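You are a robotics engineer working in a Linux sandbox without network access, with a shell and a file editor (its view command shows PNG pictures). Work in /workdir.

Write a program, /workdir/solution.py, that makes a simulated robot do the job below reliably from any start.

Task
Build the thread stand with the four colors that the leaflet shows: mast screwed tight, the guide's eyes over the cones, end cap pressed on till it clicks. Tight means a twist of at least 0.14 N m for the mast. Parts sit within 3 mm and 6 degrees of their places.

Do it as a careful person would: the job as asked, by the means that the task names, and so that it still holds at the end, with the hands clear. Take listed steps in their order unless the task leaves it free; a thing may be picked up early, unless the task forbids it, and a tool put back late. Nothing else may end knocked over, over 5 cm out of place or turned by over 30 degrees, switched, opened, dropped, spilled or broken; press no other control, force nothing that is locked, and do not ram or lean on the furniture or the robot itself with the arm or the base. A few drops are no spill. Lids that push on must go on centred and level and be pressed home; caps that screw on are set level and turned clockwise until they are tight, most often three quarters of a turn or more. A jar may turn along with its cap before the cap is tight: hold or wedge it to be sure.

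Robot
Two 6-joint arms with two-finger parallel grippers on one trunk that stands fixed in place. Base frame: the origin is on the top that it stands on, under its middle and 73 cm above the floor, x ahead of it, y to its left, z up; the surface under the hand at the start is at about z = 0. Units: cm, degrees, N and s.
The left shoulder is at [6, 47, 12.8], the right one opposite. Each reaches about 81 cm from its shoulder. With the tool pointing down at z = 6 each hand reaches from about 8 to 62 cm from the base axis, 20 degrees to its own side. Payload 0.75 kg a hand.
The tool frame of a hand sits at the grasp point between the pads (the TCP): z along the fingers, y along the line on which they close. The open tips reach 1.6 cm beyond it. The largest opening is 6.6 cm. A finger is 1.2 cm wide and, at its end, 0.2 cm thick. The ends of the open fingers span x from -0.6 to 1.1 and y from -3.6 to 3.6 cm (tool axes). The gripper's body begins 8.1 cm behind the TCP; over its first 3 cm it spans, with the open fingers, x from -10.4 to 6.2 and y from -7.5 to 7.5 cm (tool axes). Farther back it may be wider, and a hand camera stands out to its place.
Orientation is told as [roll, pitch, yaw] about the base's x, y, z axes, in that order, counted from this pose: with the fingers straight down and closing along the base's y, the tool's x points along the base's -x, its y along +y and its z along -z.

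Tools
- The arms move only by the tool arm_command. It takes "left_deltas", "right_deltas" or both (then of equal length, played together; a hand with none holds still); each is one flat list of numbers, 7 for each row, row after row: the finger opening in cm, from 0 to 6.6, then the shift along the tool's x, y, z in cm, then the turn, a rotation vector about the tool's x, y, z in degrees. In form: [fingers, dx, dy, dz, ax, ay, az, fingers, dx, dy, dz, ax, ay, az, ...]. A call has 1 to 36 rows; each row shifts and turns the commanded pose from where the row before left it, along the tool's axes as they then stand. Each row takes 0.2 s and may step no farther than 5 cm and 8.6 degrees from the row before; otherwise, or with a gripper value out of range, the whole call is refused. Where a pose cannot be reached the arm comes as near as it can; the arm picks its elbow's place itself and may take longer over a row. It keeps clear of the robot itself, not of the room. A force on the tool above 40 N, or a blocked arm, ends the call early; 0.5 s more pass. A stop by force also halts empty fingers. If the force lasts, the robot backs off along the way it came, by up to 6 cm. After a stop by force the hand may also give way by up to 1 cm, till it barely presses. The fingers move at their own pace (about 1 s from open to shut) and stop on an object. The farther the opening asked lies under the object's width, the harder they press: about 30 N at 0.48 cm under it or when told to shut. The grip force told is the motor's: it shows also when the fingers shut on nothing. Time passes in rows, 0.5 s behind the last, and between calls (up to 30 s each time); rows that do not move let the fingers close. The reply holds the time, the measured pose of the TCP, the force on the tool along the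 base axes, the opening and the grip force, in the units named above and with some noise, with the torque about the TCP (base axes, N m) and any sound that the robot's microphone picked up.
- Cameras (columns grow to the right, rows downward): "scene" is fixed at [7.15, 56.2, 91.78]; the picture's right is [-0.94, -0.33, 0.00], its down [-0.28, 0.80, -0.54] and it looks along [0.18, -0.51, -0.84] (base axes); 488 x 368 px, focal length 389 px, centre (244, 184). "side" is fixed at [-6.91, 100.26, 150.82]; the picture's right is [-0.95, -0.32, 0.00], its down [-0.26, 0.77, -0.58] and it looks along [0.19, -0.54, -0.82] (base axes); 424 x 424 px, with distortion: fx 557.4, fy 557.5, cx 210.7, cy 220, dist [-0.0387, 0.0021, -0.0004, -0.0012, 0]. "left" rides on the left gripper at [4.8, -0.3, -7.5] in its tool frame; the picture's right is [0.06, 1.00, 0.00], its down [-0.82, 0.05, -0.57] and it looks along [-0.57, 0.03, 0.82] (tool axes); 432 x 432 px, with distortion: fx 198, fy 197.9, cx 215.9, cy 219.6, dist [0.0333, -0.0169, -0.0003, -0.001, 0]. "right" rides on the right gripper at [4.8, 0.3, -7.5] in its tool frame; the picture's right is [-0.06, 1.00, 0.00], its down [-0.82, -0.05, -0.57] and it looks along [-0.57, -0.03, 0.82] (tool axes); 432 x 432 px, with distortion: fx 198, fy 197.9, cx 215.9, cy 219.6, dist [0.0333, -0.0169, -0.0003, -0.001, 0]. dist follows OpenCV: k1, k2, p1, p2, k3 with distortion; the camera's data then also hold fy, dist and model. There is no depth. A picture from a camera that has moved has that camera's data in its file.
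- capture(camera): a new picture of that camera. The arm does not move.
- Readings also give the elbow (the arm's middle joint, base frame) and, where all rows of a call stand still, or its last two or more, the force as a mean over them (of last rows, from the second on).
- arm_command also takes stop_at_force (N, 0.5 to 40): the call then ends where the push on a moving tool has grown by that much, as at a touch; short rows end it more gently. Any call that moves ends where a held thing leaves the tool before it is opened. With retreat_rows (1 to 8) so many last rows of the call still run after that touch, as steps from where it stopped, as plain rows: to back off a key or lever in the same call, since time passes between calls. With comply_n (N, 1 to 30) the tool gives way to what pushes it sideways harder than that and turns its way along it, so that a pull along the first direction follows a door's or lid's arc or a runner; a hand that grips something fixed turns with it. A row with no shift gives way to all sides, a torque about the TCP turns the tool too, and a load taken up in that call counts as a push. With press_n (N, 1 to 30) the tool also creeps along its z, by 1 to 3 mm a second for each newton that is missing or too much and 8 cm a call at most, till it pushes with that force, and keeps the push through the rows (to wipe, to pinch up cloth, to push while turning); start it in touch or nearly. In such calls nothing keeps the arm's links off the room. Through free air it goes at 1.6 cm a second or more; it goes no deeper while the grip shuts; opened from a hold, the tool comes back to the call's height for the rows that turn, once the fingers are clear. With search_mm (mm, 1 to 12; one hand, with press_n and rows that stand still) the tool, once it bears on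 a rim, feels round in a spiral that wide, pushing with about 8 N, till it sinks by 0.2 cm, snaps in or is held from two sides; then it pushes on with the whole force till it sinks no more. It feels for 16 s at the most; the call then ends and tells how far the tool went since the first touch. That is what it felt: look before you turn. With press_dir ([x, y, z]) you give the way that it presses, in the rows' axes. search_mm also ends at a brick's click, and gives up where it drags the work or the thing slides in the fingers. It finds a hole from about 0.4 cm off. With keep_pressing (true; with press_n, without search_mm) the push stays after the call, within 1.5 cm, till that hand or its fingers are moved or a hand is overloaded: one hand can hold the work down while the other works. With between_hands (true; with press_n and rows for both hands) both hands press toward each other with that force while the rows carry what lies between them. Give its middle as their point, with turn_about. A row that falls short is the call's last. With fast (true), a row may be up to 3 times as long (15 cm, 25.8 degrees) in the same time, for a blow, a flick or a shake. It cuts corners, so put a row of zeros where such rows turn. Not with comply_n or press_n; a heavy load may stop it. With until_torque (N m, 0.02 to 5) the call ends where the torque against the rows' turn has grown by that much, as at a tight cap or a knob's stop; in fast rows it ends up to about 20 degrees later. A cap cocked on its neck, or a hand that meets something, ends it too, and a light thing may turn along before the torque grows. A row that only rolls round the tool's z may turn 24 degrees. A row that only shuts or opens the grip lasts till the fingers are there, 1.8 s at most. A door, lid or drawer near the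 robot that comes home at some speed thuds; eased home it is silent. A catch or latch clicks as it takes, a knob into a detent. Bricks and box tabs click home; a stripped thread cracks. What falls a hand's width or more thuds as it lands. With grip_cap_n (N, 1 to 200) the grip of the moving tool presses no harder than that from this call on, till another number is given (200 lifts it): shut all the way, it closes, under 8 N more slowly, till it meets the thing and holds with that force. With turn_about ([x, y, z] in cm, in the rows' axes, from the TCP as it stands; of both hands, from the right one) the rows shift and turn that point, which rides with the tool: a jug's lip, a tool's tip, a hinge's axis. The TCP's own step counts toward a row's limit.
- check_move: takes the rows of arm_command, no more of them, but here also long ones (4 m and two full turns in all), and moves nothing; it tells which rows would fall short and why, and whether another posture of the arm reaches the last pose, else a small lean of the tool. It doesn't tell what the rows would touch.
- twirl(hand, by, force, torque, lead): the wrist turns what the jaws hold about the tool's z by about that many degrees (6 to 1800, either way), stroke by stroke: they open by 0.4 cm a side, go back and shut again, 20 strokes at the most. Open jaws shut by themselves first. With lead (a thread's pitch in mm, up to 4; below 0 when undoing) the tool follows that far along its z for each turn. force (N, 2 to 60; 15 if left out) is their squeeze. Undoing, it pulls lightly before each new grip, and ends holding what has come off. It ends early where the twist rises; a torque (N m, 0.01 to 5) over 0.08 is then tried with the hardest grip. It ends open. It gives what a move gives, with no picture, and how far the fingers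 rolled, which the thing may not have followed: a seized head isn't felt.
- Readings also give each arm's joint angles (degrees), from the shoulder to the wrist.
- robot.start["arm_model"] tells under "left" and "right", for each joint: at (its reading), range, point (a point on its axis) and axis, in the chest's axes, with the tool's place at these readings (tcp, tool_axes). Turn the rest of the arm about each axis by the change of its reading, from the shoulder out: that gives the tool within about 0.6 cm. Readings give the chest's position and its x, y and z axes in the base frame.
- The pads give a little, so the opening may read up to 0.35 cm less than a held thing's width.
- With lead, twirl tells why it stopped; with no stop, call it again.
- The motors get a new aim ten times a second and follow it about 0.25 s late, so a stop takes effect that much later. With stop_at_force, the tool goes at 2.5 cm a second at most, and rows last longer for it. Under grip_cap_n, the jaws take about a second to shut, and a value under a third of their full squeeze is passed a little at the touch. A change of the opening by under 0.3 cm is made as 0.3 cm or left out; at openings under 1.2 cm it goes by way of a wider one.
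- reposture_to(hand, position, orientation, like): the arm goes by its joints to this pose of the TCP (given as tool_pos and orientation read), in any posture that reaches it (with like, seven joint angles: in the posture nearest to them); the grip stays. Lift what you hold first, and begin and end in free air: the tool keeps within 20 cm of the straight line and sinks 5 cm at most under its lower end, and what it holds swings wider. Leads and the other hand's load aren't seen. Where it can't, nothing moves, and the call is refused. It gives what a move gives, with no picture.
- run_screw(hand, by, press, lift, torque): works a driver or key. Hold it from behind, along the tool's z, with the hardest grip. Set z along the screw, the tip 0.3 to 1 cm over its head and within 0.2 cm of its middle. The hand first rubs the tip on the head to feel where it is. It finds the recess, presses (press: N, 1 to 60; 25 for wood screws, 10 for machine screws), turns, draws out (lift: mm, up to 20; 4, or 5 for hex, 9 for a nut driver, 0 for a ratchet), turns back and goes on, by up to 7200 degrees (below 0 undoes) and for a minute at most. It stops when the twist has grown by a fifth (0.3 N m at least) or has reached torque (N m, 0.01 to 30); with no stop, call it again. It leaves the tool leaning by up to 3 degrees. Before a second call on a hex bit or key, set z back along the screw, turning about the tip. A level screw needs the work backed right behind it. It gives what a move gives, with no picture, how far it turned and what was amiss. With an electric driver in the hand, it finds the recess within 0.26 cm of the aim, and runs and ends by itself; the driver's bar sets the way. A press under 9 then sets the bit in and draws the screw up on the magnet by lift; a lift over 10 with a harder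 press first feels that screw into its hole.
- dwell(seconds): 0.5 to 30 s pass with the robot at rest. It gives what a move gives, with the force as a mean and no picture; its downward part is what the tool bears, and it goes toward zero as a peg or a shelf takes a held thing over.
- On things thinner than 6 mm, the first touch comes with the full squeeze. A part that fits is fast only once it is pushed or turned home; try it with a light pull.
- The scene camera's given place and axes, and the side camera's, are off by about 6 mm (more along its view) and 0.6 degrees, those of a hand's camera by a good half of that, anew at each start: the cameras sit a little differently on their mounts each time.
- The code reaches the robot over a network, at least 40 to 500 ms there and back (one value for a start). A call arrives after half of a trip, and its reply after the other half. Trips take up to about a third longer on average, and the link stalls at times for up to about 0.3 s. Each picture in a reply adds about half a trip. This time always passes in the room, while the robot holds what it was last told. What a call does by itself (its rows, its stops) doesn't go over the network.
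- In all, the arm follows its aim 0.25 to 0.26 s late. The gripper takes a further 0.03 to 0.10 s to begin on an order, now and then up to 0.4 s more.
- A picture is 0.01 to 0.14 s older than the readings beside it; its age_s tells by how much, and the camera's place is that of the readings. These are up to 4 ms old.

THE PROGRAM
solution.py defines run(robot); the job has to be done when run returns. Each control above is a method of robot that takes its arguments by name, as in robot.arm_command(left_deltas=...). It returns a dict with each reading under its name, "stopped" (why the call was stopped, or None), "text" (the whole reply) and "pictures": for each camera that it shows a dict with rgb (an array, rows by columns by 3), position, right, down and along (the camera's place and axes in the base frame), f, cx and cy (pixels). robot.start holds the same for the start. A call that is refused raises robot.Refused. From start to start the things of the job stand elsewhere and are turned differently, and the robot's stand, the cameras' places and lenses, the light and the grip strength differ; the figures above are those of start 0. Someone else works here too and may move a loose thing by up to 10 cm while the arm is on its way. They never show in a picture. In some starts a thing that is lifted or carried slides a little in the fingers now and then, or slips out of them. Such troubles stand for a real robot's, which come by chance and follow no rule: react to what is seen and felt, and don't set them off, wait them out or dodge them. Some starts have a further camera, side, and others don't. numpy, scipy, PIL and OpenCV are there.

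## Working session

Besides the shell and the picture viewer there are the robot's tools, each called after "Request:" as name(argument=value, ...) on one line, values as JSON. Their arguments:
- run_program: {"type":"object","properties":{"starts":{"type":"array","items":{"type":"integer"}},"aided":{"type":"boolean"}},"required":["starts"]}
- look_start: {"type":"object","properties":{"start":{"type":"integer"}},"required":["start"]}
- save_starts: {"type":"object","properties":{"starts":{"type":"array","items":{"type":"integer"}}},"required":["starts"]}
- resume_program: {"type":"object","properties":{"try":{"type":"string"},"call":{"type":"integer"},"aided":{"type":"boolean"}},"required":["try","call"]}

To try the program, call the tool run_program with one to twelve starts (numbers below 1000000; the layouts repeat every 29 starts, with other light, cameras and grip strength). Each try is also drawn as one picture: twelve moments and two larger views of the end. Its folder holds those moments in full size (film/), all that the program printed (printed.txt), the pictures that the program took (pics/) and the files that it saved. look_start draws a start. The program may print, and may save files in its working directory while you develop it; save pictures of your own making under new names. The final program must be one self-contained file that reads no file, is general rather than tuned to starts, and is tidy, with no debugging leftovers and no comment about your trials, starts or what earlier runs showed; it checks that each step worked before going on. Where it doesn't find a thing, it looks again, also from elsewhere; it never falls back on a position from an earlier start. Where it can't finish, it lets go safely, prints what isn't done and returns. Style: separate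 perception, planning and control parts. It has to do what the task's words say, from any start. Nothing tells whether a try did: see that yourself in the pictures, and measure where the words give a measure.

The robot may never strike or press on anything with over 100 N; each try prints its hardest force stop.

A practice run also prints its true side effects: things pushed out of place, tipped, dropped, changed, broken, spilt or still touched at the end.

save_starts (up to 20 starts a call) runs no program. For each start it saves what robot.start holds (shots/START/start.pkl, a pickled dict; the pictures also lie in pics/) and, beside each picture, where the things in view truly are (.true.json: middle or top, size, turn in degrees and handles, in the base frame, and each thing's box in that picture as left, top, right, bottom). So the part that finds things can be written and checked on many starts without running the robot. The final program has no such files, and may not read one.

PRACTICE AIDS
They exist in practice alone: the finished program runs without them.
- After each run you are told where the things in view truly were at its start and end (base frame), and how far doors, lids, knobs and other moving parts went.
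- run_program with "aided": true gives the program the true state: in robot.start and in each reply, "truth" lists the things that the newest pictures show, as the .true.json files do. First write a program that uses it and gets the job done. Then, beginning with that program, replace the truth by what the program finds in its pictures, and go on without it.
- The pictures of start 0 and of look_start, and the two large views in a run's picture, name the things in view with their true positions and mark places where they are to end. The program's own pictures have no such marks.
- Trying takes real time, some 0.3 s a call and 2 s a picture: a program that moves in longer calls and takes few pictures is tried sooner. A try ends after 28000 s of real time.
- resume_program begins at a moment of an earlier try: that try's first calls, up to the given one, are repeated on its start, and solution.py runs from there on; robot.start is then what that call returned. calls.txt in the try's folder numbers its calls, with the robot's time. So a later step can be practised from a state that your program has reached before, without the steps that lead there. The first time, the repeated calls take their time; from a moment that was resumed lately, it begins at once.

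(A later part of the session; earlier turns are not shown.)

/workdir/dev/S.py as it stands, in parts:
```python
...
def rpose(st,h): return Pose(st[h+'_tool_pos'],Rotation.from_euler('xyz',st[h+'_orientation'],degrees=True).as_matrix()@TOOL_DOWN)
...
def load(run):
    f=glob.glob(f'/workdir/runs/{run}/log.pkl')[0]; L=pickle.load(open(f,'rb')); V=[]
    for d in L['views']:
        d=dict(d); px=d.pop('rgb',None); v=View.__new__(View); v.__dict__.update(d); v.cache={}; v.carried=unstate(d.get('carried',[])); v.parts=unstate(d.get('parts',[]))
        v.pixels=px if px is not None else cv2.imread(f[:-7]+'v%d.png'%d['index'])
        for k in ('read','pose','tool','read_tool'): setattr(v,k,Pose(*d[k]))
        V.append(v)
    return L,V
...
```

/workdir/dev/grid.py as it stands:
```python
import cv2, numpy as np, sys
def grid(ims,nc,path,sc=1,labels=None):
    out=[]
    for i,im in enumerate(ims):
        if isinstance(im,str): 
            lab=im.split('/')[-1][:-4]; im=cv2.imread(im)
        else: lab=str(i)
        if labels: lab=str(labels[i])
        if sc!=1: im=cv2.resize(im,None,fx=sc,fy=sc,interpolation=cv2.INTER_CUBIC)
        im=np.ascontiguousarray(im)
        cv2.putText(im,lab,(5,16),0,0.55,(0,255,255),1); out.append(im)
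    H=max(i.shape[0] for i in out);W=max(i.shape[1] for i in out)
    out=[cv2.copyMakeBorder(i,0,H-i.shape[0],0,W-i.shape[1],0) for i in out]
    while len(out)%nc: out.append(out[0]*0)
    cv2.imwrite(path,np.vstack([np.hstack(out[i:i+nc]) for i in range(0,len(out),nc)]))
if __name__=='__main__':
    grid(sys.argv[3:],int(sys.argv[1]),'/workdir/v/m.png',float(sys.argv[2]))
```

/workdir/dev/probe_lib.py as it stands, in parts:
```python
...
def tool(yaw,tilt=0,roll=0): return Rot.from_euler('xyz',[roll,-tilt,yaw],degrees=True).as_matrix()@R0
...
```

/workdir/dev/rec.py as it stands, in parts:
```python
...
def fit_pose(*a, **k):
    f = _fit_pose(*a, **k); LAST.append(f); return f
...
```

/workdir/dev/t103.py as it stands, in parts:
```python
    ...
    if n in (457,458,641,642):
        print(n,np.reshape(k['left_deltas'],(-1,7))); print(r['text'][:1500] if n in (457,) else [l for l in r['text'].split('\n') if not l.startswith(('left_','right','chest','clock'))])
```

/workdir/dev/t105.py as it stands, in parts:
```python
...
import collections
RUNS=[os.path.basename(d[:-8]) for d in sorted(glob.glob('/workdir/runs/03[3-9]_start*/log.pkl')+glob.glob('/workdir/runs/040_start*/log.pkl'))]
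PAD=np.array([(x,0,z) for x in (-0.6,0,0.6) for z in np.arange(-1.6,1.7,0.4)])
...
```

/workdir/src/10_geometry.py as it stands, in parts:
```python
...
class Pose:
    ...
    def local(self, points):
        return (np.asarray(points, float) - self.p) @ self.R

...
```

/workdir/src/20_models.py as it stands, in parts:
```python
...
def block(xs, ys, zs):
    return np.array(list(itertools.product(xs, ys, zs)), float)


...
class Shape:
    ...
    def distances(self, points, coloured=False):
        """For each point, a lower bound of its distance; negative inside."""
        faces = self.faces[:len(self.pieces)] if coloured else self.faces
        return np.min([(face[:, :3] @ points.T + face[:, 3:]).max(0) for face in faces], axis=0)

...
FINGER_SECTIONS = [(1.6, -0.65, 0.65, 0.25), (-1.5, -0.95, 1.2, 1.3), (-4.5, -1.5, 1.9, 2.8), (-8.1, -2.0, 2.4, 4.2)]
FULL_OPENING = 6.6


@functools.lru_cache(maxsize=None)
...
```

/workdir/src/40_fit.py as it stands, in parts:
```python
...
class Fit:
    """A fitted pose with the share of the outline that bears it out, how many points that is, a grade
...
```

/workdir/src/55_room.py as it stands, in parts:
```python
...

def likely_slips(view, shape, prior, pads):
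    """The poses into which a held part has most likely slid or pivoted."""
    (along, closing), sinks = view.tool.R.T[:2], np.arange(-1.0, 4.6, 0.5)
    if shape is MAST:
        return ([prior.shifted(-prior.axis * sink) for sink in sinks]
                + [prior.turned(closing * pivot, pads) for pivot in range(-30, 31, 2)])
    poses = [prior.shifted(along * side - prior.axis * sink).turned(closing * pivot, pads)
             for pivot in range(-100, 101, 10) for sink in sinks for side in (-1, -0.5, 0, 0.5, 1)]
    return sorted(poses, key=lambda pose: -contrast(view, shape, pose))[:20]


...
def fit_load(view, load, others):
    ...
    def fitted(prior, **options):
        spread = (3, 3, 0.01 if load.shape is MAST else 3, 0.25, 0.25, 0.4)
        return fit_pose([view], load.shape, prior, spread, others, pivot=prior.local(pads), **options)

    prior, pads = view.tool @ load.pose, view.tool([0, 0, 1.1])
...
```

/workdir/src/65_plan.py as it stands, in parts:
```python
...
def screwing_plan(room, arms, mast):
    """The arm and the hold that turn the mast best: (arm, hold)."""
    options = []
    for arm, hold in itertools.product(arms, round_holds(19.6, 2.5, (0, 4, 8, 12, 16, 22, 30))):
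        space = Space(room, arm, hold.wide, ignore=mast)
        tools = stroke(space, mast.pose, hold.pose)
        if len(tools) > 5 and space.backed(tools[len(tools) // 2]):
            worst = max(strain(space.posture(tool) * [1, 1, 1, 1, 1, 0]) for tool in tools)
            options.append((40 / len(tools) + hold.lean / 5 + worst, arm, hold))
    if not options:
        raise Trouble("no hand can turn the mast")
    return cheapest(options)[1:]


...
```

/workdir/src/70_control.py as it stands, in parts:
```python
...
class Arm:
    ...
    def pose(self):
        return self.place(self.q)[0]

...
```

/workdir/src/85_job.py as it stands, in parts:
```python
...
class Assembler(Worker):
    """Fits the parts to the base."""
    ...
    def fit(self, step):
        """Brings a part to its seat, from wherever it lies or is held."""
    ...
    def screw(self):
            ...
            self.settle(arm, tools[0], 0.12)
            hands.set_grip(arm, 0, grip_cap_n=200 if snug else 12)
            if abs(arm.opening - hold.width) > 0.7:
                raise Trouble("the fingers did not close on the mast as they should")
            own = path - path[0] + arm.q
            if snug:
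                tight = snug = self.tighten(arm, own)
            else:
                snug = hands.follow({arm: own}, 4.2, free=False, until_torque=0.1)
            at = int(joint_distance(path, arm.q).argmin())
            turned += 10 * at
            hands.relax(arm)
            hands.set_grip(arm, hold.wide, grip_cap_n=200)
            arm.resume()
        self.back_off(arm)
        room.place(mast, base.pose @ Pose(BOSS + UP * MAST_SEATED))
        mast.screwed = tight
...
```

View /workdir/v/m.png

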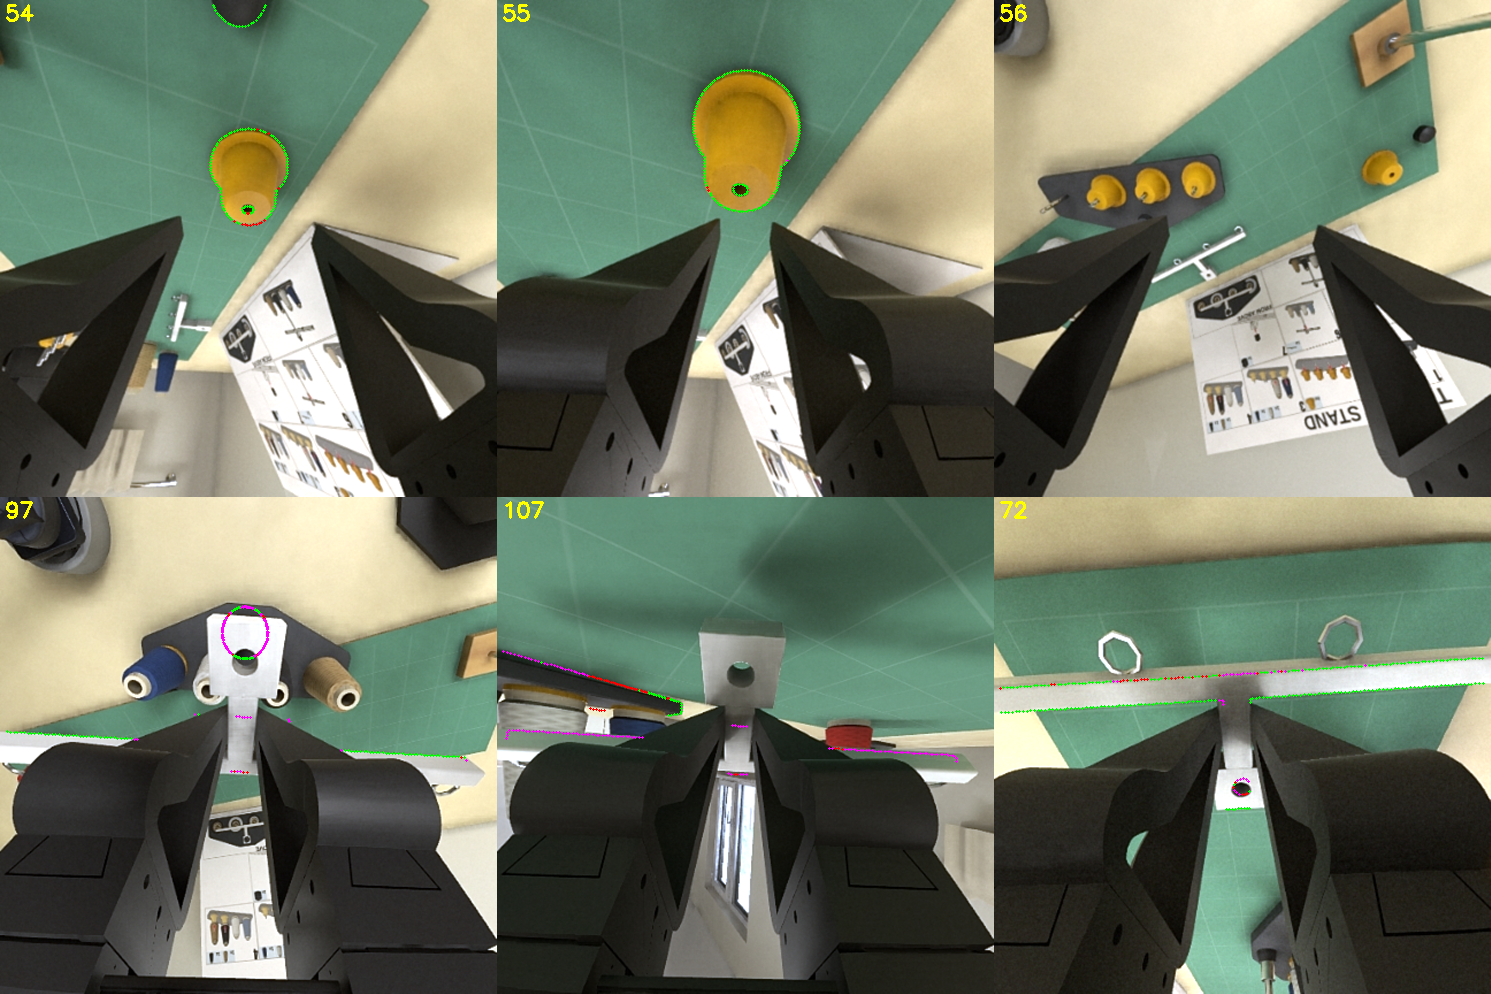

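```bash
cd /workdir && cp -r src src_old_040 && python3 - <<'EOF'
import re
p='src/20_models.py'; s=open(p).read()
s=s.replace('''FULL_OPENING = 6.6
''','''FULL_OPENING = 6.6
PAD = block((-0.6, 0.0, 0.6), (0.0,), np.arange(-1.6, 1.7, 0.4))
''')
open(p,'w').write(s)
p='src/55_room.py'; s=open(p).read()
s=s.replace('''def likely_slips(view''','''def pinched(view, shape, pose):
    """Whether a part at this pose is as wide between the pads as the fingers stand."""
    pads = [view.tool(PAD + [0, side * view.opening / 2, 0]) for side in (-1, 1)]
    return abs(sum(shape.distances(pose.local(pad)).min() for pad in pads)) < 0.7


def likely_slips(view''')
s=s.replace('''        return fit_pose([view], load.shape, prior, spread, others, pivot=prior.local(pads), **options)
''','''        fit = fit_pose([view], load.shape, prior, spread, others, pivot=prior.local(pads), **options)
        return fit if pinched(view, load.shape, fit.pose) else Fit(prior)
''')
open(p,'w').write(s)
EOF
cat dev/S.py; for r in 040_start130 039_start117; do echo == $r; sed -n '/^SCREW/,/^TROUBLE/p' runs/$r/note.txt | cut -c1-200 | head -50; done
```

```text
import sys,glob,pickle,time; sys.path.insert(0,'/workdir/dev')
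for _f in sorted(glob.glob('/workdir/src/*.py')): exec(compile(open(_f).read(),_f,'exec'))
from grid import grid
np.set_printoptions(suppress=True,linewidth=200,precision=2)
def rpose(st,h): return Pose(st[h+'_tool_pos'],Rotation.from_euler('xyz',st[h+'_orientation'],degrees=True).as_matrix()@TOOL_DOWN)
def probe_views(run):
    L=pickle.load(open(run+'/log.pkl','rb')); st=L[0]['r']; ch={h:Chain(st,h) for h in('left','right')}; V=[]
    for e in L:
        if e['kind']=='cap' and e['c'] in ch:
            h=e['c']; v=View(e['r']['pictures'][h],h,np.array(e['state'][h+'_joint angles'])[Chain.JOINTS],rpose(e['state'],h),e['state'][h+'_opening']); v.balance(np.ones(3)); V.append(v)
    return ch,V

def shot_views(s):
    st=pickle.load(open(f'/workdir/shots/{s}/start.pkl','rb')); ch={h:Chain(st,h) for h in('left','right')}; V=[]
    for h in ch:
        v=View(st['pictures'][h],h,np.array(st[h+'_joint angles'])[Chain.JOINTS],rpose(st,h),st[h+'_opening']); v.balance(np.ones(3)); V.append(v)
    return ch,V
def bgr(v,sc=1,gain=1):
    im=np.clip(v.colour*gain,0,255).astype(np.uint8)[:,:,::-1].copy()
    return im if sc==1 else cv2.resize(im,None,fx=sc,fy=sc,interpolation=cv2.INTER_CUBIC)
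def dots(im,uv,col,sc=1):
    for u in np.reshape(uv,(-1,2)):
        x,y=np.round((u+.5)*sc-.5).astype(int)
        if 0<=x<im.shape[1] and 0<=y<im.shape[0]: im[y:y+1+(sc>1.5),x:x+1+(sc>1.5)]=col
def overlay(v,parts,sc=2,gain=1.3,metal=True):
    im=bgr(v,sc,gain)
    for p in parts:
        P,n=contour(v,[p.pose(x) for x in p.shape.pieces],finger_hulls(v),(),3); dots(im,v.project(P),(255,0,255),sc)
        if metal and p.shape.plain:
            P,n=contour(v,[p.pose(x) for x in p.shape.plain],finger_hulls(v),(),4); dots(im,v.project(P),(255,255,0),sc)
    return im
def zoom(v,parts,at,half=60,n=380,gain=1.3):
    c=v.project(np.array(at,float)); sc=n/2/half
    M=np.array([[sc,0,n/2-c[0]*sc],[0,sc,n/2-c[1]*sc]]); im=cv2.warpAffine(bgr(v,1,gain),M,(n,n),flags=cv2.INTER_CUBIC)
    for p in parts:
        for pcs,h,col in ((p.shape.pieces,p.shape.holes,(255,0,255)),(p.shape.plain,[],(255,255,0))):
            if pcs: P,_=contour(v,[p.pose(x) for x in pcs],finger_hulls(v)); dots(im,(v.project(P)-c)*sc+n/2,col,1)
    return im
SHAPES={s.name:s for s in INVENTORY}
def unstate(l):
    out=[]
    for n,p,s in l: out.append(Part(SHAPES[n],Pose(*p))); out[-1].seat=s and Pose(*s)
    return out
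def pp(p): return 'p%s t%.1f/%.0f y%.1f' % (np.round(p.p, 2), p.tilt, heading(p.axis), p.yaw)
def load(run):
    f=glob.glob(f'/workdir/runs/{run}/log.pkl')[0]; L=pickle.load(open(f,'rb')); V=[]
    for d in L['views']:
        d=dict(d); px=d.pop('rgb',None); v=View.__new__(View); v.__dict__.update(d); v.cache={}; v.carried=unstate(d.get('carried',[])); v.parts=unstate(d.get('parts',[]))
        v.pixels=px if px is not None else cv2.imread(f[:-7]+'v%d.png'%d['index'])
        for k in ('read','pose','tool','read_tool'): setattr(v,k,Pose(*d[k]))
        V.append(v)
    return L,V
def recal(run):
    L,V=load(run); ch={h:Chain(L['start'],h) for h in('left','right')}; C=Calibration(ch); q=C.solve(V); return L,V,C,q
== 040_start130
SCREW
  #300 473.8s  l n34 [24.66, 36.63, 33.4] [1.8, -0.1, -19.5] F[2.9, -2.6, 3.9] T[-0.04, 0.05, -0.06] g4.00/0 
 travelled left [-0.21  0.1   0.34]
  #301 477.5s  r n14 [21.68, -0.32, 29.07] [2.4, -6.7, 74.9] F[-0.3, 0.6, 3.6] T[-0.18, 0.11, 0.03] g4.59/0 
 travelled right [ 0.49 -0.03 -0.89]
 refit base v82 1 p[25.02  0.6   0.89] t0.5/-156 y100.9 moved [-0.   -0.07  0.01] 0.98/98 
 refit mast v82 1 p[21.38 -0.12  4.27] t0.1/-7 y30.9 moved [-0.08  0.07  0.04] 0.78/125 0.78/125 
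  #303 479.8s  r n5 [21.13, -0.29, 23.53] [1.9, 0.2, 75.2] F[1.7, 3.1, 3.5] T[-0.21, 0.14, 0.05] g4.59/0 
  #304 485.2s  r n23 [20.99, -0.33, 23.69] [-1.8, -0.7, -125.3] F[0.7, 4.1, -1.9] T[0.11, -0.1, 0.01] g4.59/0 
 settled 0 [-0.1  -0.02  0.01]
  #305 487.8s {'grip_cap_n': 12} r n2 [20.98, -0.43, 23.85] [-1.8, -0.8, -125.2] F[-0.6, -5.4, -2.6] T[0.2, -0.14, 0.0] g2.52/10 
  #306 498.6s {'until_torque': 0.1} r n36 [20.88, -0.47, 24.24] [-0.4, 2.2, -30.4] F[-3.0, -8.0, -12.4] T[0.19, 0.0, 0.05] g2.52/10 
  #307 500.7s {'until_torque': 0.1} r n7 [20.87, -0.47, 24.25] [-1.8, 1.2, -74.9] F[-0.5, -4.2, -8.8] T[-0.1, 0.18, 0.07] g2.52/10 
  #308 501.9s  r n2 [20.87, -0.49, 24.26] [-1.9, 0.9, -74.9] F[-3.7, -10.5, -11.3] T[0.1, -0.05, -0.02] g2.52/10 
  #309 503.3s {'grip_cap_n': 200} r n2 [20.92, -0.35, 24.29] [-1.7, 1.2, -74.9] F[4.1, 9.1, 4.6] T[-0.22, -0.03, 0.02] g4.62/0 
  #310 511.2s  r n36 [21.0, -0.46, 23.4] [-0.3, -2.1, -169.8] F[-1.5, -5.4, -4.0] T[0.18, 0.0, 0.0] g4.62/0 
  #311 513.4s  r n7 [21.0, -0.46, 23.57] [-1.7, -1.2, -125.2] F[1.6, 3.7, 2.0] T[-0.08, 0.11, 0.02] g4.62/0 
  #312 514.4s  r n1 [21.11, -0.15, 23.58] [-1.9, -0.3, -125.2] F[4.0, 10.1, 3.5] T[-0.19, 0.11, 0.04] g4.62/0 
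  #313 515.4s  r n1 [21.09, -0.27, 23.6] [-1.8, -0.5, -125.2] F[0.3, 1.6, -2.5] T[0.21, 0.01, 0.02] g4.62/0 
 settled 2 [ 0.01  0.04 -0.08]
  #314 518.1s {'grip_cap_n': 12} r n2 [20.98, -0.34, 23.98] [-1.7, -0.4, -125.1] F[-0.5, -0.1, 0.8] T[0.2, 0.03, -0.01] g2.52/10 
  #315 527.4s {'until_torque': 0.1} r n36 [20.77, -0.4, 24.07] [-0.6, 1.9, -30.3] F[-3.8, -10.8, -10.6] T[-0.07, 0.07, 0.06] g2.52/10 
  #316 529.6s {'until_torque': 0.1} r n7 [20.84, -0.36, 24.08] [-1.7, 1.0, -74.7] F[-2.7, -7.7, -7.3] T[0.14, -0.05, 0.03] g2.52/10 
  #317 530.8s  r n2 [20.83, -0.4, 24.11] [-1.8, 0.9, -74.7] F[-3.3, -8.2, -11.5] T[0.29, -0.1, 0.05] g2.55/10 
  #318 532.2s {'grip_cap_n': 200} r n2 [20.85, -0.45, 24.18] [-1.8, 0.8, -74.7] F[-0.1, 0.7, -1.7] T[0.12, 0.05, -0.01] g4.62/0 
  #319 540.2s  r n36 [20.92, -0.34, 23.48] [-0.6, -1.9, -169.7] F[-0.2, -3.0, -3.7] T[0.2, -0.03, 0.0] g4.62/0 
  #320 542.3s  r n7 [20.98, -0.31, 23.8] [-1.9, -0.6, -125.3] F[1.9, 7.4, 3.6] T[-0.18, 0.13, 0.0] g4.62/0 
 settled 0 [-0.11 -0.    0.12]
  #321 544.9s {'grip_cap_n': 12} r n2 [21.0, -0.33, 23.8] [-1.9, -0.6, -124.9] F[2.4, 4.1, 2.6] T[0.01, -0.06, -0.02] g2.52/10 
  #322 554.1s {'until_torque': 0.1} r n36 [20.79, -0.35, 23.82] [-0.9, 2.1, -29.9] F[-0.2, -1.2, -3.4] T[-0.23, 0.26, 0.09] g2.52/9 
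  #323 556.3s {'until_torque': 0.1} r n7 [20.85, -0.32, 23.82] [-2.0, 1.0, -74.3] F[-0.5, -2.3, -5.2] T[-0.11, 0.18, 0.05] g2.52/10 
  #324 557.5s  r n2 [20.85, -0.32, 23.82] [-2.0, 1.0, -74.3] F[4.0, 11.1, 7.7] T[-0.33, 0.02, -0.05] g2.52/10 
  #325 558.8s {'grip_cap_n': 200} r n2 [20.89, -0.33, 23.84] [-1.9, 1.0, -74.3] F[-0.2, -0.3, -1.8] T[0.18, 0.02, 0.01] g4.62/0 
  #326 566.8s  r n36 [21.07, -0.39, 23.72] [-0.7, -1.8, -169.6] F[-0.1, -0.6, -0.8] T[-0.01, 0.09, 0.01] g4.62/0 
  #327 569.0s  r n7 [21.09, -0.4, 23.71] [-1.7, -0.8, -125.1] F[-2.6, -6.4, -4.6] T[0.18, -0.12, -0.03] g4.62/0 
 settled 0 [ 0.   -0.09  0.03]
  #328 571.7s {'grip_cap_n': 12} r n2 [20.97, -0.34, 23.73] [-1.8, -0.7, -124.7] F[-1.2, -3.7, 0.0] T[0.18, -0.14, -0.08] g2.52/10 
  #329 581.0s {'until_torque': 0.1} r n36 [20.81, -0.36, 23.72] [-1.0, 2.0, -30.1] F[-1.6, -5.8, -4.1] T[-0.25, 0.06, 0.05] g2.52/10 
  #330 583.1s {'until_torque': 0.1} r n7 [20.87, -0.32, 23.69] [-2.1, 0.8, -74.5] F[1.6, 1.9, 2.1] T[-0.34, 0.1, 0.05] g2.52/10 
  #331 584.3s  r n2 [20.87, -0.32, 23.69] [-2.1, 0.8, -74.6] F[2.3, 5.9, 3.5] T[-0.25, 0.02, -0.01] g2.52/10 
  #332 585.9s {'grip_cap_n': 200} r n2 [20.86, -0.26, 23.79] [-2.1, 1.2, -74.6] F[2.4, 7.1, 3.3] T[-0.16, 0.09, -0.01] g4.62/0 
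  #333 593.9s  r n36 [21.09, -0.3, 23.45] [-0.6, -1.7, -169.8] F[1.9, 4.6, 1.9] T[0.16, -0.04, -0.02] g4.62/0 
  #334 596.0s  r n7 [21.07, -0.38, 23.45] [-1.5, -1.1, -124.8] F[1.6, 4.9, 1.8] T[0.01, 0.06, 0.01] g4.62/0 
  #335 597.0s  r n1 [21.07, -0.32, 23.84] [-1.7, -0.3, -124.8] F[1.1, 2.1, -1.8] T[-0.22, 0.1, -0.01] g4.62/0 
 settled 1 [-0.01 -0.01  0.16]
  #336 599.6s {'grip_cap_n': 12} r n2 [21.08, -0.22, 24.18] [-2.0, 0.3, -124.7] F[3.1, 10.0, 1.3] T[-0.22, 0.14, 0.03] g2.52/10 
  #337 605.4s {'until_torque': 0.1} r n36 [20.78, -1.09, 25.05] [1.9, -0.9, 98.2] F[-1.0, 2.5, 4.8] T[0.11, -0.12, 0.03] g0.00/11 stopped in row 20 (right hand): the held thing left the tool; the comm
TEXT stopped in row 20 (right hand): the held thing left the tool; the commanded pose is now the measured one
TROUBLE stopped in row 20 (right hand): the held thing left the tool; the commanded pose is now the measured one ['do', 'outer', 'screw', 'follow', 'send']
SCREW
== 039_start117
SCREW
  #309 539.7s  l n25 [21.03, 4.22, 30.17] [0.8, -2.8, -80.0] F[-2.8, 9.7, -6.3] T[0.11, -0.03, 0.01] g4.58/0 
 travelled left [ 0.03 -0.06  0.11]
 refit base v81 1 p[24.03  3.87  0.9 ] t0.3/163 y70.1 moved [-0.    0.   -0.01] 0.98/111 
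 refit mast v81 1 p[20.61  5.22  4.23] t0.1/-28 y-148.5 moved [-0.1   0.1  -0.09] 0.93/133 
  #311 542.6s  l n6 [20.78, 4.32, 23.76] [1.6, -2.6, -81.3] F[4.1, -10.3, 4.5] T[0.17, 0.12, -0.02] g4.58/0 
  #312 548.2s  l n23 [20.92, 4.36, 23.75] [-2.4, 2.4, 78.2] F[4.1, -11.1, 4.4] T[0.15, 0.11, 0.0] g4.58/0 
 settled 0 [0.02 0.09 0.06]
  #313 551.4s {'grip_cap_n': 12} l n2 [20.97, 4.39, 23.77] [-2.4, 2.5, 78.3] F[1.3, -3.6, -0.9] T[-0.19, -0.04, -0.01] g2.52/10 
  #314 560.4s {'until_torque': 0.1} l n36 [20.97, 4.35, 23.77] [2.8, 2.4, 172.7] F[1.1, -5.1, -2.3] T[0.15, -0.05, 0.05] g2.52/9 
  #315 562.8s {'until_torque': 0.1} l n7 [20.96, 4.33, 23.77] [0.4, 3.7, 128.7] F[1.2, -7.8, -0.3] T[-0.03, 0.0, 0.02] g2.52/10 
  #316 564.1s  l n2 [20.96, 4.33, 23.77] [0.4, 3.7, 128.5] F[-1.7, 3.6, -2.4] T[-0.23, -0.17, 0.05] g2.52/10 
  #317 565.7s {'grip_cap_n': 200} l n2 [20.93, 4.4, 23.79] [0.3, 3.5, 128.5] F[-1.4, 5.8, -4.4] T[-0.18, -0.12, 0.0] g4.63/0 
  #318 574.1s  l n36 [20.85, 3.92, 23.57] [-3.5, -0.2, 33.7] F[-0.2, -0.6, 2.6] T[0.23, 0.05, -0.05] g4.63/0 
  #319 576.5s  l n7 [20.84, 3.9, 23.54] [-2.6, 2.4, 78.2] F[1.1, -1.9, 2.9] T[0.1, 0.1, 0.0] g4.63/0 
  #320 577.6s  l n1 [20.83, 4.29, 23.74] [-2.6, 1.6, 78.4] F[2.9, -6.1, -0.2] T[-0.2, 0.0, 0.01] g4.63/0 
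 settled 1 [-0.06  0.02  0.06]
  #321 580.6s {'grip_cap_n': 12} l n2 [20.94, 4.39, 24.0] [-3.0, 1.8, 78.6] F[2.7, -8.3, 0.6] T[0.07, 0.2, 0.03] g2.52/10 
  #322 589.7s {'until_torque': 0.1} l n36 [20.94, 4.37, 24.14] [2.3, 3.0, 173.0] F[0.1, -0.1, -10.1] T[-0.07, -0.03, 0.01] g2.52/10 
  #323 592.0s {'until_torque': 0.1} l n7 [20.94, 4.37, 24.16] [-0.5, 3.7, 128.8] F[-0.3, -3.5, -7.2] T[-0.03, -0.04, 0.07] g2.52/10 
  #324 593.5s  l n2 [20.94, 4.34, 24.16] [-0.4, 3.8, 128.7] F[2.1, -7.8, 5.2] T[0.22, 0.08, 0.04] g2.52/10 
  #325 595.2s {'grip_cap_n': 200} l n2 [21.11, 4.43, 24.19] [-0.4, 3.7, 128.8] F[-0.5, -0.2, -1.7] T[-0.17, -0.07, 0.05] g4.63/0 
  #326 603.4s  l n36 [20.68, 4.36, 23.21] [-2.3, -0.4, 33.5] F[-1.2, 1.4, -0.3] T[0.17, -0.01, 0.02] g4.63/0 
  #327 605.8s  l n7 [20.67, 4.35, 23.21] [-1.8, 1.3, 78.1] F[-2.2, 4.2, -1.7] T[0.0, 0.05, -0.02] g4.63/0 
  #328 606.9s  l n1 [20.93, 4.34, 24.22] [-3.3, 2.6, 78.3] F[1.9, -4.1, 0.3] T[0.15, 0.13, 0.0] g4.63/0 
  #329 608.1s  l n1 [20.93, 4.3, 23.61] [-3.1, 2.1, 78.3] F[-0.2, -0.9, 2.7] T[0.21, 0.03, -0.01] g4.63/0 
 settled 2 [ 0.03  0.03 -0.09]
  #330 610.9s {'grip_cap_n': 12} l n2 [20.92, 4.28, 23.39] [-2.7, 2.0, 78.4] F[-2.0, 6.7, -0.5] T[-0.23, -0.01, 0.0] g2.52/10 
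  #331 621.1s {'until_torque': 0.1} l n36 [21.0, 4.32, 23.25] [1.8, 2.3, 173.0] F[-1.3, 3.9, 1.5] T[-0.05, -0.08, 0.03] g2.52/10 
  #332 623.5s {'until_torque': 0.1} l n7 [20.97, 4.29, 23.23] [-0.4, 2.9, 128.8] F[-2.2, 3.9, 0.8] T[0.05, -0.02, 0.03] g2.52/10 
  #333 624.9s  l n2 [20.97, 4.29, 23.24] [-0.4, 2.8, 128.6] F[-2.4, 3.5, -5.2] T[-0.23, -0.15, 0.02] g2.52/10 
  #334 626.4s {'grip_cap_n': 200} l n2 [20.97, 4.34, 23.25] [-0.4, 2.7, 128.6] F[-1.2, 4.4, -3.2] T[-0.16, -0.15, 0.01] g4.63/0 
  #335 634.7s  l n36 [20.98, 4.08, 24.06] [-3.8, 0.1, 33.9] F[1.3, -2.4, -0.2] T[0.16, 0.02, -0.01] g4.63/0 
  #336 637.0s  l n7 [20.97, 4.03, 24.11] [-2.6, 2.9, 78.3] F[0.3, -4.1, -0.5] T[-0.18, -0.03, -0.01] g4.63/0 
  #337 638.2s  l n1 [20.93, 4.34, 23.42] [-1.7, 1.5, 78.6] F[1.1, -0.7, 1.9] T[-0.13, -0.07, 0.01] g4.63/0 
  #338 639.3s  l n1 [20.97, 4.36, 23.48] [-1.8, 1.6, 78.7] F[1.9, -3.8, -1.4] T[0.17, 0.1, -0.02] g4.63/0 
 settled 2 [ 0.07  0.09 -0.2 ]
  #339 642.1s {'grip_cap_n': 12} l n2 [20.94, 4.3, 23.74] [-1.9, 2.0, 78.6] F[-0.3, 0.0, -2.4] T[-0.1, -0.14, 0.02] g2.52/10 
  #340 651.5s {'until_torque': 0.1} l n36 [20.96, 4.34, 23.86] [2.1, 2.1, 173.5] F[-0.5, 1.1, -2.9] T[0.01, 0.04, 0.06] g2.52/10 
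  #341 653.9s {'until_torque': 0.1} l n7 [20.96, 4.29, 23.88] [0.1, 3.1, 128.5] F[1.7, -4.4, -0.1] T[0.2, -0.01, 0.11] g2.52/10 
  #342 655.3s  l n2 [20.95, 4.3, 23.88] [0.1, 3.1, 128.4] F[1.0, -5.4, 0.6] T[0.06, 0.08, -0.01] g2.52/10 
  #343 656.9s {'grip_cap_n': 200} l n2 [20.95, 4.3, 23.89] [0.1, 3.1, 128.4] F[1.1, -4.3, 1.2] T[0.08, 0.05, 0.0] g4.63/0 
  #344 665.1s  l n36 [20.65, 4.19, 23.55] [-3.0, -0.2, 33.8] F[1.0, -3.6, 2.0] T[0.15, 0.09, 0.0] g4.63/0 
  #345 667.5s  l n7 [20.66, 4.2, 23.57] [-2.3, 1.9, 78.4] F[0.9, -2.3, 1.6] T[0.11, 0.1, -0.01] g4.63/0 
  #346 668.6s  l n1 [20.92, 4.24, 23.69] [-3.1, 1.8, 78.4] F[-1.6, 3.5, -4.1] T[0.07, 0.09, 0.05] g4.63/0 
 settled 1 [ 0.03 -0.03 -0.  ]
  #347 671.4s {'grip_cap_n': 12} l n2 [20.9, 4.16, 23.87] [-3.2, 2.1, 78.2] F[0.6, -3.7, 2.7] T[0.25, 0.2, 0.02] g2.54/10 
  #348 679.0s {'until_torque': 0.1} l n36 [21.68, 5.24, 24.65] [1.5, -3.1, -55.5] F[-2.6, 5.2, -1.4] T[-0.16, -0.15, -0.03] g0.00/19 stopped in row 19 (left hand): the held thing left the tool; the co
TEXT stopped in row 19 (left hand): the held thing left the tool; the commanded pose is now the measured one
TROUBLE stopped in row 19 (left hand): the held thing left the tool; the commanded pose is now the measured one ['do', 'outer', 'screw', 'follow', 'send']
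```

```bash
cd /workdir/dev && cat > t106.py <<'EOF'
from S import *
import os
for d in sorted(glob.glob('/workdir/runs/03[89]_start*/log.pkl')+glob.glob('/workdir/runs/040_start*/log.pkl')):
    L=pickle.load(open(d,'rb')); calls=L['calls']; out=[]; tot=0; prev=None; seg=0
    for n,k,r in calls:
        if 'clock' not in r: continue
        if 'until_torque' in k:
            h='left' if 'left_deltas' in k else 'right'
            a,b=rpose(prev,h),rpose(r,h); ang=np.sum(np.reshape(k[h+'_deltas'],(-1,7))[:,6])
            y=(a.yaw-b.yaw+20)%360-20; tot+=y
            tw=-np.array(r[h+'_torque'])@b.axis
            st=r['stopped']
            out.append('%d:%.2f%s'%(tot,tw,'' if not st else '*' if 'torque' in st else 'X'))
        prev=r
    print(d.split('/')[-2][1:].replace('_start','/'),' '.join(out))
EOF
python3 t106.py
```

```text
38/100 160:0.05 425:0.05 470:0.02 735:0.01 780:0.07 1045:0.06 1089:0.08 1355:-0.00 1400:0.04 1510:-0.14* 1512:-0.15*
38/101 149:0.00 414:0.04 459:0.08 724:0.03 769:0.01 1034:0.04 1078:0.10 1343:0.03 1388:0.05 1581:-0.11*
38/102 159:0.09 424:0.03 468:0.00 734:0.02 778:0.06 1043:0.01 1088:0.04 1353:0.07 1398:0.06 1480:-0.08*
38/103 69:0.06 208:0.01 347:0.09 487:0.06 626:0.03 766:0.05 905:0.06 1045:0.06 1184:0.05 1324:0.03 1464:0.05 1603:0.15 1742:0.10 1744:-0.07*
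38/104 159:0.06 425:-0.00 469:0.04 735:0.03 779:0.03 1045:0.06 1089:0.06 1355:0.06 1399:0.09 1447:-0.19*
38/105 79:-0.01 228:0.03 377:0.07 527:0.02 676:0.06 826:0.04 976:0.12 1125:0.03 1274:0.09 1423:0.13 1427:-0.22*
38/106 149:0.04 414:0.06 459:0.05 725:0.01 769:0.03 1035:0.07 1079:0.04 1345:-0.00 1389:0.02 1439:-0.19*
38/108 29:0.03 189:0.00 348:0.03 507:0.08 668:0.02 827:0.04 987:0.07 1146:0.09 1307:0.12 1465:0.20 1623:0.17 1782:0.16 1785:-0.16*
38/110 159:0.03 425:0.04 470:0.04 735:0.07 780:0.03 1046:0.05 1090:0.05 1356:0.03 1400:0.04 1434:-0.16*
38/111 80:0.04 240:0.02 399:0.06 559:0.04 719:-0.00 878:0.02 1038:0.00 1198:0.05 1358:0.07 1427:-0.03*
38/112 50:0.13 210:0.02 370:0.02 530:-0.02 690:0.01 850:0.06 1010:0.04 1169:0.08 1329:0.12 1443:-0.12*
39/103 79:0.12 218:0.08 358:0.08 498:0.08 637:0.07 777:0.03 917:0.04 1057:0.08 1197:0.09 1337:0.06 1440:-0.07*
39/110 149:0.04 415:0.02 460:0.06 725:0.05 770:-0.00 1035:0.03 1080:0.08 1346:0.03 1391:0.02 1436:-0.09*
39/113 159:0.06 424:0.03 469:0.05 735:-0.00 779:0.04 1044:0.04 1089:0.04 1354:0.04 1399:0.04 1437:-0.15*
39/114 68:0.11 227:0.05 387:0.02 547:0.07 706:0.12 866:-0.02 1025:0.06 1186:0.04 1344:0.06 1504:0.08 1663:0.13 1728:-0.01*
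39/115 80:0.09 240:0.03 399:0.06 559:0.03 719:0.07 879:0.07 1038:0.05 1197:0.07 1357:0.04 1433:-0.12*
39/116 149:0.05 414:0.04 458:0.05 724:0.02 768:0.08 1034:0.05 1078:0.05 1343:0.02 1388:0.04 1443:-0.07*
39/117 149:0.00 415:0.04 459:0.02 724:0.01 768:0.07 1034:0.03 1078:0.03 1343:0.06 1388:0.10 1522:-0.03X 1538:-0.12*
39/118 159:0.02 425:0.03 470:-0.00 735:0.05 780:0.05 1045:0.09 1090:0.04 1356:0.03 1400:0.06 1435:-0.09*
39/119 265:0.03 309:0.05 575:0.09 620:0.03 885:0.05 929:0.05 1195:0.03 1240:0.02 1440:-0.15*
39/120 108:-0.01 374:-0.01 418:-0.01 684:0.02 728:0.07 994:0.04 1038:0.03 1304:0.03 1348:0.06 1444:-0.10*
39/121 119:0.04 385:0.02 429:0.02 695:0.06 739:0.08 1005:0.02 1049:0.08 1315:0.04 1359:0.01 1428:-0.11*
39/122 121:0.00 387:0.03 431:0.04 696:0.02 741:0.07 1006:0.02 1051:0.07 1316:0.05 1360:0.03 1460:-0.08*
40/115 91:0.13 250:0.08 410:0.04 570:0.07 730:-0.01 889:0.01 1049:-0.01 1209:0.13 1368:0.10 1429:-0.06*
40/119 50:0.11 316:0.04 360:0.09 626:0.08 670:0.01 935:0.06 980:0.05 1246:0.03 1290:0.02 1442:-0.13*
40/123 78:0.04 344:0.06 389:-0.00 655:0.05 699:0.06 965:0.01 1009:0.04 1274:0.03 1319:0.02 1429:-0.13*
40/124 159:0.04 425:0.04 469:0.07 735:0.04 779:0.05 1045:0.01 1089:0.03 1355:0.03 1399:-0.01 1435:-0.12*
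40/125 160:0.01 425:0.03 470:0.04 735:0.04 779:-0.01 1045:0.01 1089:0.07 1355:0.05 1399:0.07 1463:-0.10*
40/126 107:-0.02 373:0.07 417:0.02 683:0.07 727:0.04 993:0.03 1037:0.01 1303:0.07 1347:0.05 1429:-0.17*
40/127 109:0.01
40/128 69:0.13 217:0.12 366:0.05 517:0.06 667:0.05 816:0.08 966:0.06 1116:0.05 1265:0.04 1415:0.06 1448:-0.09*
40/129 159:0.08 425:0.04 469:0.05 735:-0.00 779:0.05 1045:0.03 1089:0.05 1355:0.02 1399:0.07 1446:-0.12*
40/130 159:0.03 424:0.06 469:0.06 734:0.06 778:0.04 1043:0.08 1088:0.04 1353:0.04 1398:0.04 1535:0.04X 1539:-0.07*
40/132 79:-0.03 220:0.04 359:0.03 498:0.05 638:0.03 777:0.07 917:0.06 1056:0.04 1196:0.04 1336:0.06 1475:0.09 1482:-0.13*
40/136 71:0.03 230:0.12 390:0.06 550:0.05 710:0.01 869:0.03 1029:0.02 1190:0.04 1350:0.12 1510:0.18 1669:0.17 1678:-0.08*
```

```bash
cd /workdir && cat dev/build.py dev/sum.sh; sed -i 's/snug = hands.follow({arm: own}, 4.2, free=False, until_torque=0.1)/snug = hands.follow({arm: own}, 4.2, free=False, until_torque=0.06)/' src/85_job.py && cat > dev/only.py <<'EOF'
def assembly_steps(colours, _all=assembly_steps):
    return _all(colours)[:1]
def clear_hands(self, step): pass
Assembler.clear_hands = clear_hands
EOF
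cat src/90_run.py; python3 dev/build.py --state 040_start130:screw dev/rec.py dev/only.py
```

```text
import glob,sys,pickle,base64
def text(extra=(),pre=''):
    t='\n\n'.join(open(f).read().rstrip('\n')+'\n' for f in sorted(glob.glob('/workdir/src/*.py'))+list(extra)).replace('\n\n\n\n','\n\n\n')
    return t+pre
if __name__=='__main__':
    a=sys.argv[1:]; pre=''
    if a and a[0]=='--state':
        run,name,*at=a[1].split(':'); a=a[2:]
        L=pickle.load(open(glob.glob(f'/workdir/runs/{run}/log.pkl')[0],'rb')); n,s=L['marks'][name]
        if at: n=int(at[0]); s['recover']=True
        pre='\nimport base64\nRESUME=(%d,%r,pickle.loads(base64.b64decode(%r)))\n'%(n,name,base64.b64encode(pickle.dumps(s)).decode()); print('resume call',n, list(L['marks']))
    open('/workdir/solution.py','w').write(text(a,pre))
#!/bin/bash
for d in /workdir/runs/$1_start*; do echo -n "$(basename $d) "; grep -h "^STEP\|^FEEL\|^LOWER\|TROUBLE\|TIGHTEN\|PRESS\|PUTDOWN\|CRASH" $d/note.txt | awk '/^STEP/{printf " |%s:",$2;next} /^FEEL/{printf "%s",($2=="True"?"+":"-");next} /^LOWER/{printf "%s",($2=="True"?"":"L");next} /^PUTDOWN/{printf ">";next} /^TROUBLE/{printf "!";next} {printf "%s%s",substr($1,1,1),substr($2,1,1)}'; echo " $(grep -h CALLS $d/note.txt)"; grep -h "TROUBLE\|REFUSED" $d/note.txt | cut -c1-110 | sed "s/'outer', //g" | uniq -c | head -8; done
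def run(robot):
    assembler, troubles = Assembler(robot), (Trouble, robot.Refused)
    steps = None
    try:
        colours = assembler.read_leaflet()
        print("The leaflet shows:", ", ".join(colours))
        steps = assembly_steps(colours)
        while steps:
            assembler.persist(steps[0], troubles)
            steps.pop(0)
        print("The thread stand is built.")
    except troubles as trouble:
        left = "the whole stand" if steps is None else ", ".join(step.shape.name for step in steps)
        print(f"Stopped: {trouble}. Not done: {left}.")
    try:
        assembler.clear_hands(steps[0] if steps else None)
    except troubles as trouble:
        print(f"The hands are not parked: {trouble}.")
resume call 299 ['step0', 'insert0', 'step1', 'insert1', 'step2', 'insert2', 'step3', 'insert3', 'step4', 'insert4', 'step5', 'insert5', 'step6', 'insert6', 'step7', 'insert7', 'step8', 'insert8', 'screw', 'step9', 'insert9', 'step10', 'insert10', 'press', 'align']
```

Request:
resume_program(try="040_start130", call=299)

```text
start 130: the program ran to its end; ended at 633 s after 52 calls; force stops 0; side effects: none; picture: runs/041_start130/film.png
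truly, at the start (base frame, cm): cone stand base middle [24.9, 0.8, 4.8], turned 100.0 degrees; cone holder middle [26.0, 24.0, 3.0], turned -90.0 degrees; cone holder middle [45.4, 35.1, 3.0], turned -23.0 degrees; cone holder middle [34.8, 24.0, 3.0], turned -90.0 degrees; cone holder middle [43.1, 46.2, 3.0], turned -159.0 degrees; blue thread cone middle [35.4, -31.2, 6.1], turned 56.0 degrees; white thread cone middle [44.8, -25.1, 6.1], turned 111.0 degrees; black thread cone middle [32.9, -51.3, 2.2], turned -7.0 degrees; beige thread cone middle [35.0, -19.5, 6.1], turned -90.0 degrees; thread guide middle [39.5, -0.3, 1.6], turned 92.0 degrees; mast middle [27.0, 41.8, 13.8], turned -90.0 degrees; end cap middle [36.5, 44.4, 1.9], turned 77.0 degrees; red thread cone middle [26.0, -28.5, 6.1], turned -90.0 degrees; green work board middle [34.5, 2.0, 0.5], turned -90.0 degrees; peg block middle [27.0, 41.8, 2.5], turned -90.0 degrees; leaflet middle [61.5, 10.6, 13.3], turned -87.0 degrees
truly, at the end (base frame, cm): cone stand base middle [24.8, 0.8, 4.8], turned 101.0 degrees; cone holder middle [29.4, -9.7, 4.6], turned -99.0 degrees; cone holder middle [25.1, 12.3, 4.6], turned -107.0 degrees; cone holder middle [26.5, 5.0, 4.6], turned -109.0 degrees; cone holder middle [28.0, -2.4, 4.6], turned 136.0 degrees; blue thread cone middle [29.4, -9.6, 8.1], turned 84.0 degrees; white thread cone middle [28.0, -2.3, 8.1], turned 153.0 degrees; black thread cone middle [26.4, 5.2, 8.1], turned 2.0 degrees; beige thread cone middle [25.2, 12.2, 8.1], turned -54.0 degrees; thread guide middle [39.5, -0.3, 1.6], turned 92.0 degrees; mast middle [21.1, 0.1, 15.0], turned -137.0 degrees; end cap middle [36.5, 44.4, 1.9], turned 77.0 degrees; peg block middle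 [27.0, 41.8, 2.5], turned -90.0 degrees; green work board middle [34.5, 2.0, 0.5], turned -90.0 degrees; red thread cone middle [26.0, -28.5, 6.1], turned -90.0 degrees
The leaflet shows: blue, white, black, beige
The thread stand is built.
```

```bash
cd /workdir && sed -n '/^SCREW/,$p' runs/041_start130/note.txt | grep -v "^TEXT" | grep "torque\|TIGHT\|refit" | cut -c1-190; python3 dev/build.py --state 039_start117:screw dev/rec.py dev/only.py | cut -c1-30
```

```text
 refit base v0 1 p[25.03  0.62  0.89] t0.5/-156 y100.8 moved [-0.   -0.06  0.01] 0.98/98 
 refit mast v0 1 p[21.38 -0.11  4.31] t0.1/-30 y30.9 moved [-0.08  0.06  0.08] 0.81/132 
  #308 504.7s {'until_torque': 0.06} r n36 [20.99, -0.34, 24.12] [0.4, 2.1, -30.4] F[0.1, -1.0, -6.9] T[-0.2, 0.17, 0.08] g2.52/10 
  #309 506.9s {'until_torque': 0.06} r n7 [21.04, -0.31, 24.15] [-1.1, 1.8, -74.6] F[1.1, 2.3, -3.3] T[-0.2, 0.07, 0.1] g2.52/9 
  #318 535.0s {'until_torque': 0.06} r n36 [21.06, -0.3, 23.28] [-1.3, 1.7, -30.7] F[-2.4, -7.8, -2.9] T[-0.19, 0.01, 0.03] g2.52/10 
  #319 537.1s {'until_torque': 0.06} r n7 [21.08, -0.28, 23.27] [-2.1, 0.4, -74.7] F[-3.8, -9.0, -3.2] T[-0.07, 0.05, 0.05] g2.52/9 
  #325 565.9s {'until_torque': 0.06} r n36 [21.06, -0.3, 23.52] [-1.1, 2.0, -30.1] F[-3.1, -11.2, -13.3] T[0.17, -0.06, 0.03] g2.52/10 
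  #326 568.3s {'until_torque': 0.06} r n7 [21.07, -0.28, 23.54] [-2.2, 0.6, -74.5] F[-2.3, -6.3, -8.1] T[-0.12, 0.16, 0.06] g2.52/10 
  #332 595.2s {'until_torque': 0.06} r n36 [21.04, -0.35, 24.33] [0.0, 1.9, -30.2] F[-4.0, -11.9, -14.5] T[0.16, -0.04, 0.06] g2.52/9 
  #333 597.4s {'until_torque': 0.06} r n7 [21.05, -0.33, 24.34] [-1.3, 1.2, -74.7] F[-0.6, -4.2, -8.6] T[-0.17, 0.2, 0.08] g2.52/10 
  #341 618.1s {'until_torque': 0.06} r n36 [21.13, -0.36, 23.87] [-0.8, -1.6, -169.1] F[0.4, 0.4, 0.9] T[-0.21, -0.01, -0.15] g2.55/10 stopped in row 9 (right hand): the torque grew by the a
TIGHTEN True right [0.37 0.06 0.28] lean 0.39
 refit base v1 1 p[25.01  0.61  0.91] t0.5/-156 y100.9 moved [-0.02 -0.01  0.02] 0.97/116 
 refit mast v1 1 p[21.46 -0.01  3.8 ] t0.3/-109 y100.9 moved [0.15 0.1  0.13] 0.85/133 
resume call 308 ['step0', 'ins
```

```bash
cd /workdir && sed -i 's/round_holds(19.6, 2.5, (0, 4, 8, 12, 16, 22, 30))/round_holds(19.2, 2.5, (0, 4, 8, 12, 16, 22, 30))/' src/65_plan.py && python3 dev/build.py --state 039_start117:screw dev/rec.py dev/only.py | cut -c1-30
```

```text
resume call 308 ['step0', 'ins
```

Request:
resume_program(try="039_start117", call=308)

```text
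start 117: the program ran to its end; ended at 712 s after 61 calls; force stops 0; side effects: none; picture: runs/042_start117/film.png
truly, at the start (base frame, cm): cone stand base middle [24.8, 3.9, 4.8], turned 70.0 degrees; cone holder middle [26.0, 24.0, 3.0], turned -90.0 degrees; cone holder middle [42.5, 42.6, 3.0], turned 160.0 degrees; cone holder middle [34.8, 24.0, 3.0], turned -90.0 degrees; cone holder middle [40.5, 33.9, 3.0], turned 105.0 degrees; blue thread cone middle [35.4, -34.8, 6.1], turned -42.0 degrees; white thread cone middle [44.3, -29.5, 6.1], turned 8.0 degrees; black thread cone middle [26.0, -37.5, 6.1], turned -90.0 degrees; beige thread cone middle [35.0, -19.5, 6.1], turned -90.0 degrees; thread guide middle [43.5, -10.1, 1.6], turned -90.0 degrees; mast middle [27.0, 41.8, 13.8], turned -90.0 degrees; end cap middle [47.0, 26.6, 1.9], turned 23.0 degrees; green work board middle [34.5, 2.0, 0.5], turned -90.0 degrees; red thread cone middle [26.0, -28.5, 6.1], turned -90.0 degrees; leaflet middle [60.8, 16.5, 13.3], turned -87.0 degrees; peg block middle [27.0, 41.8, 2.5], turned -90.0 degrees
truly, at the end (base frame, cm): cone stand base middle [24.8, 3.9, 4.8], turned 70.0 degrees; cone holder middle [28.5, 6.6, 4.6], turned -103.0 degrees; cone holder middle [31.1, 13.5, 4.6], turned 122.0 degrees; cone holder middle [23.3, -7.5, 4.6], turned -119.0 degrees; cone holder middle [25.9, -0.5, 4.6], turned 54.0 degrees; blue thread cone middle [23.4, -7.4, 8.1], turned 5.0 degrees; white thread cone middle [26.0, -0.4, 8.1], turned 64.0 degrees; black thread cone middle [28.6, 6.7, 8.1], turned -55.0 degrees; beige thread cone middle [31.2, 13.5, 8.1], turned 50.0 degrees; thread guide middle [43.5, -10.1, 1.6], turned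 -90.0 degrees; mast middle [21.4, 5.2, 15.0], turned -149.0 degrees; end cap middle [47.0, 26.6, 1.9], turned 23.0 degrees; red thread cone middle [26.0, -28.5, 6.1], turned -90.0 degrees; green work board middle [34.5, 2.0, 0.5], turned -90.0 degrees
The leaflet shows: blue, white, black, beige
The thread stand is built.
```

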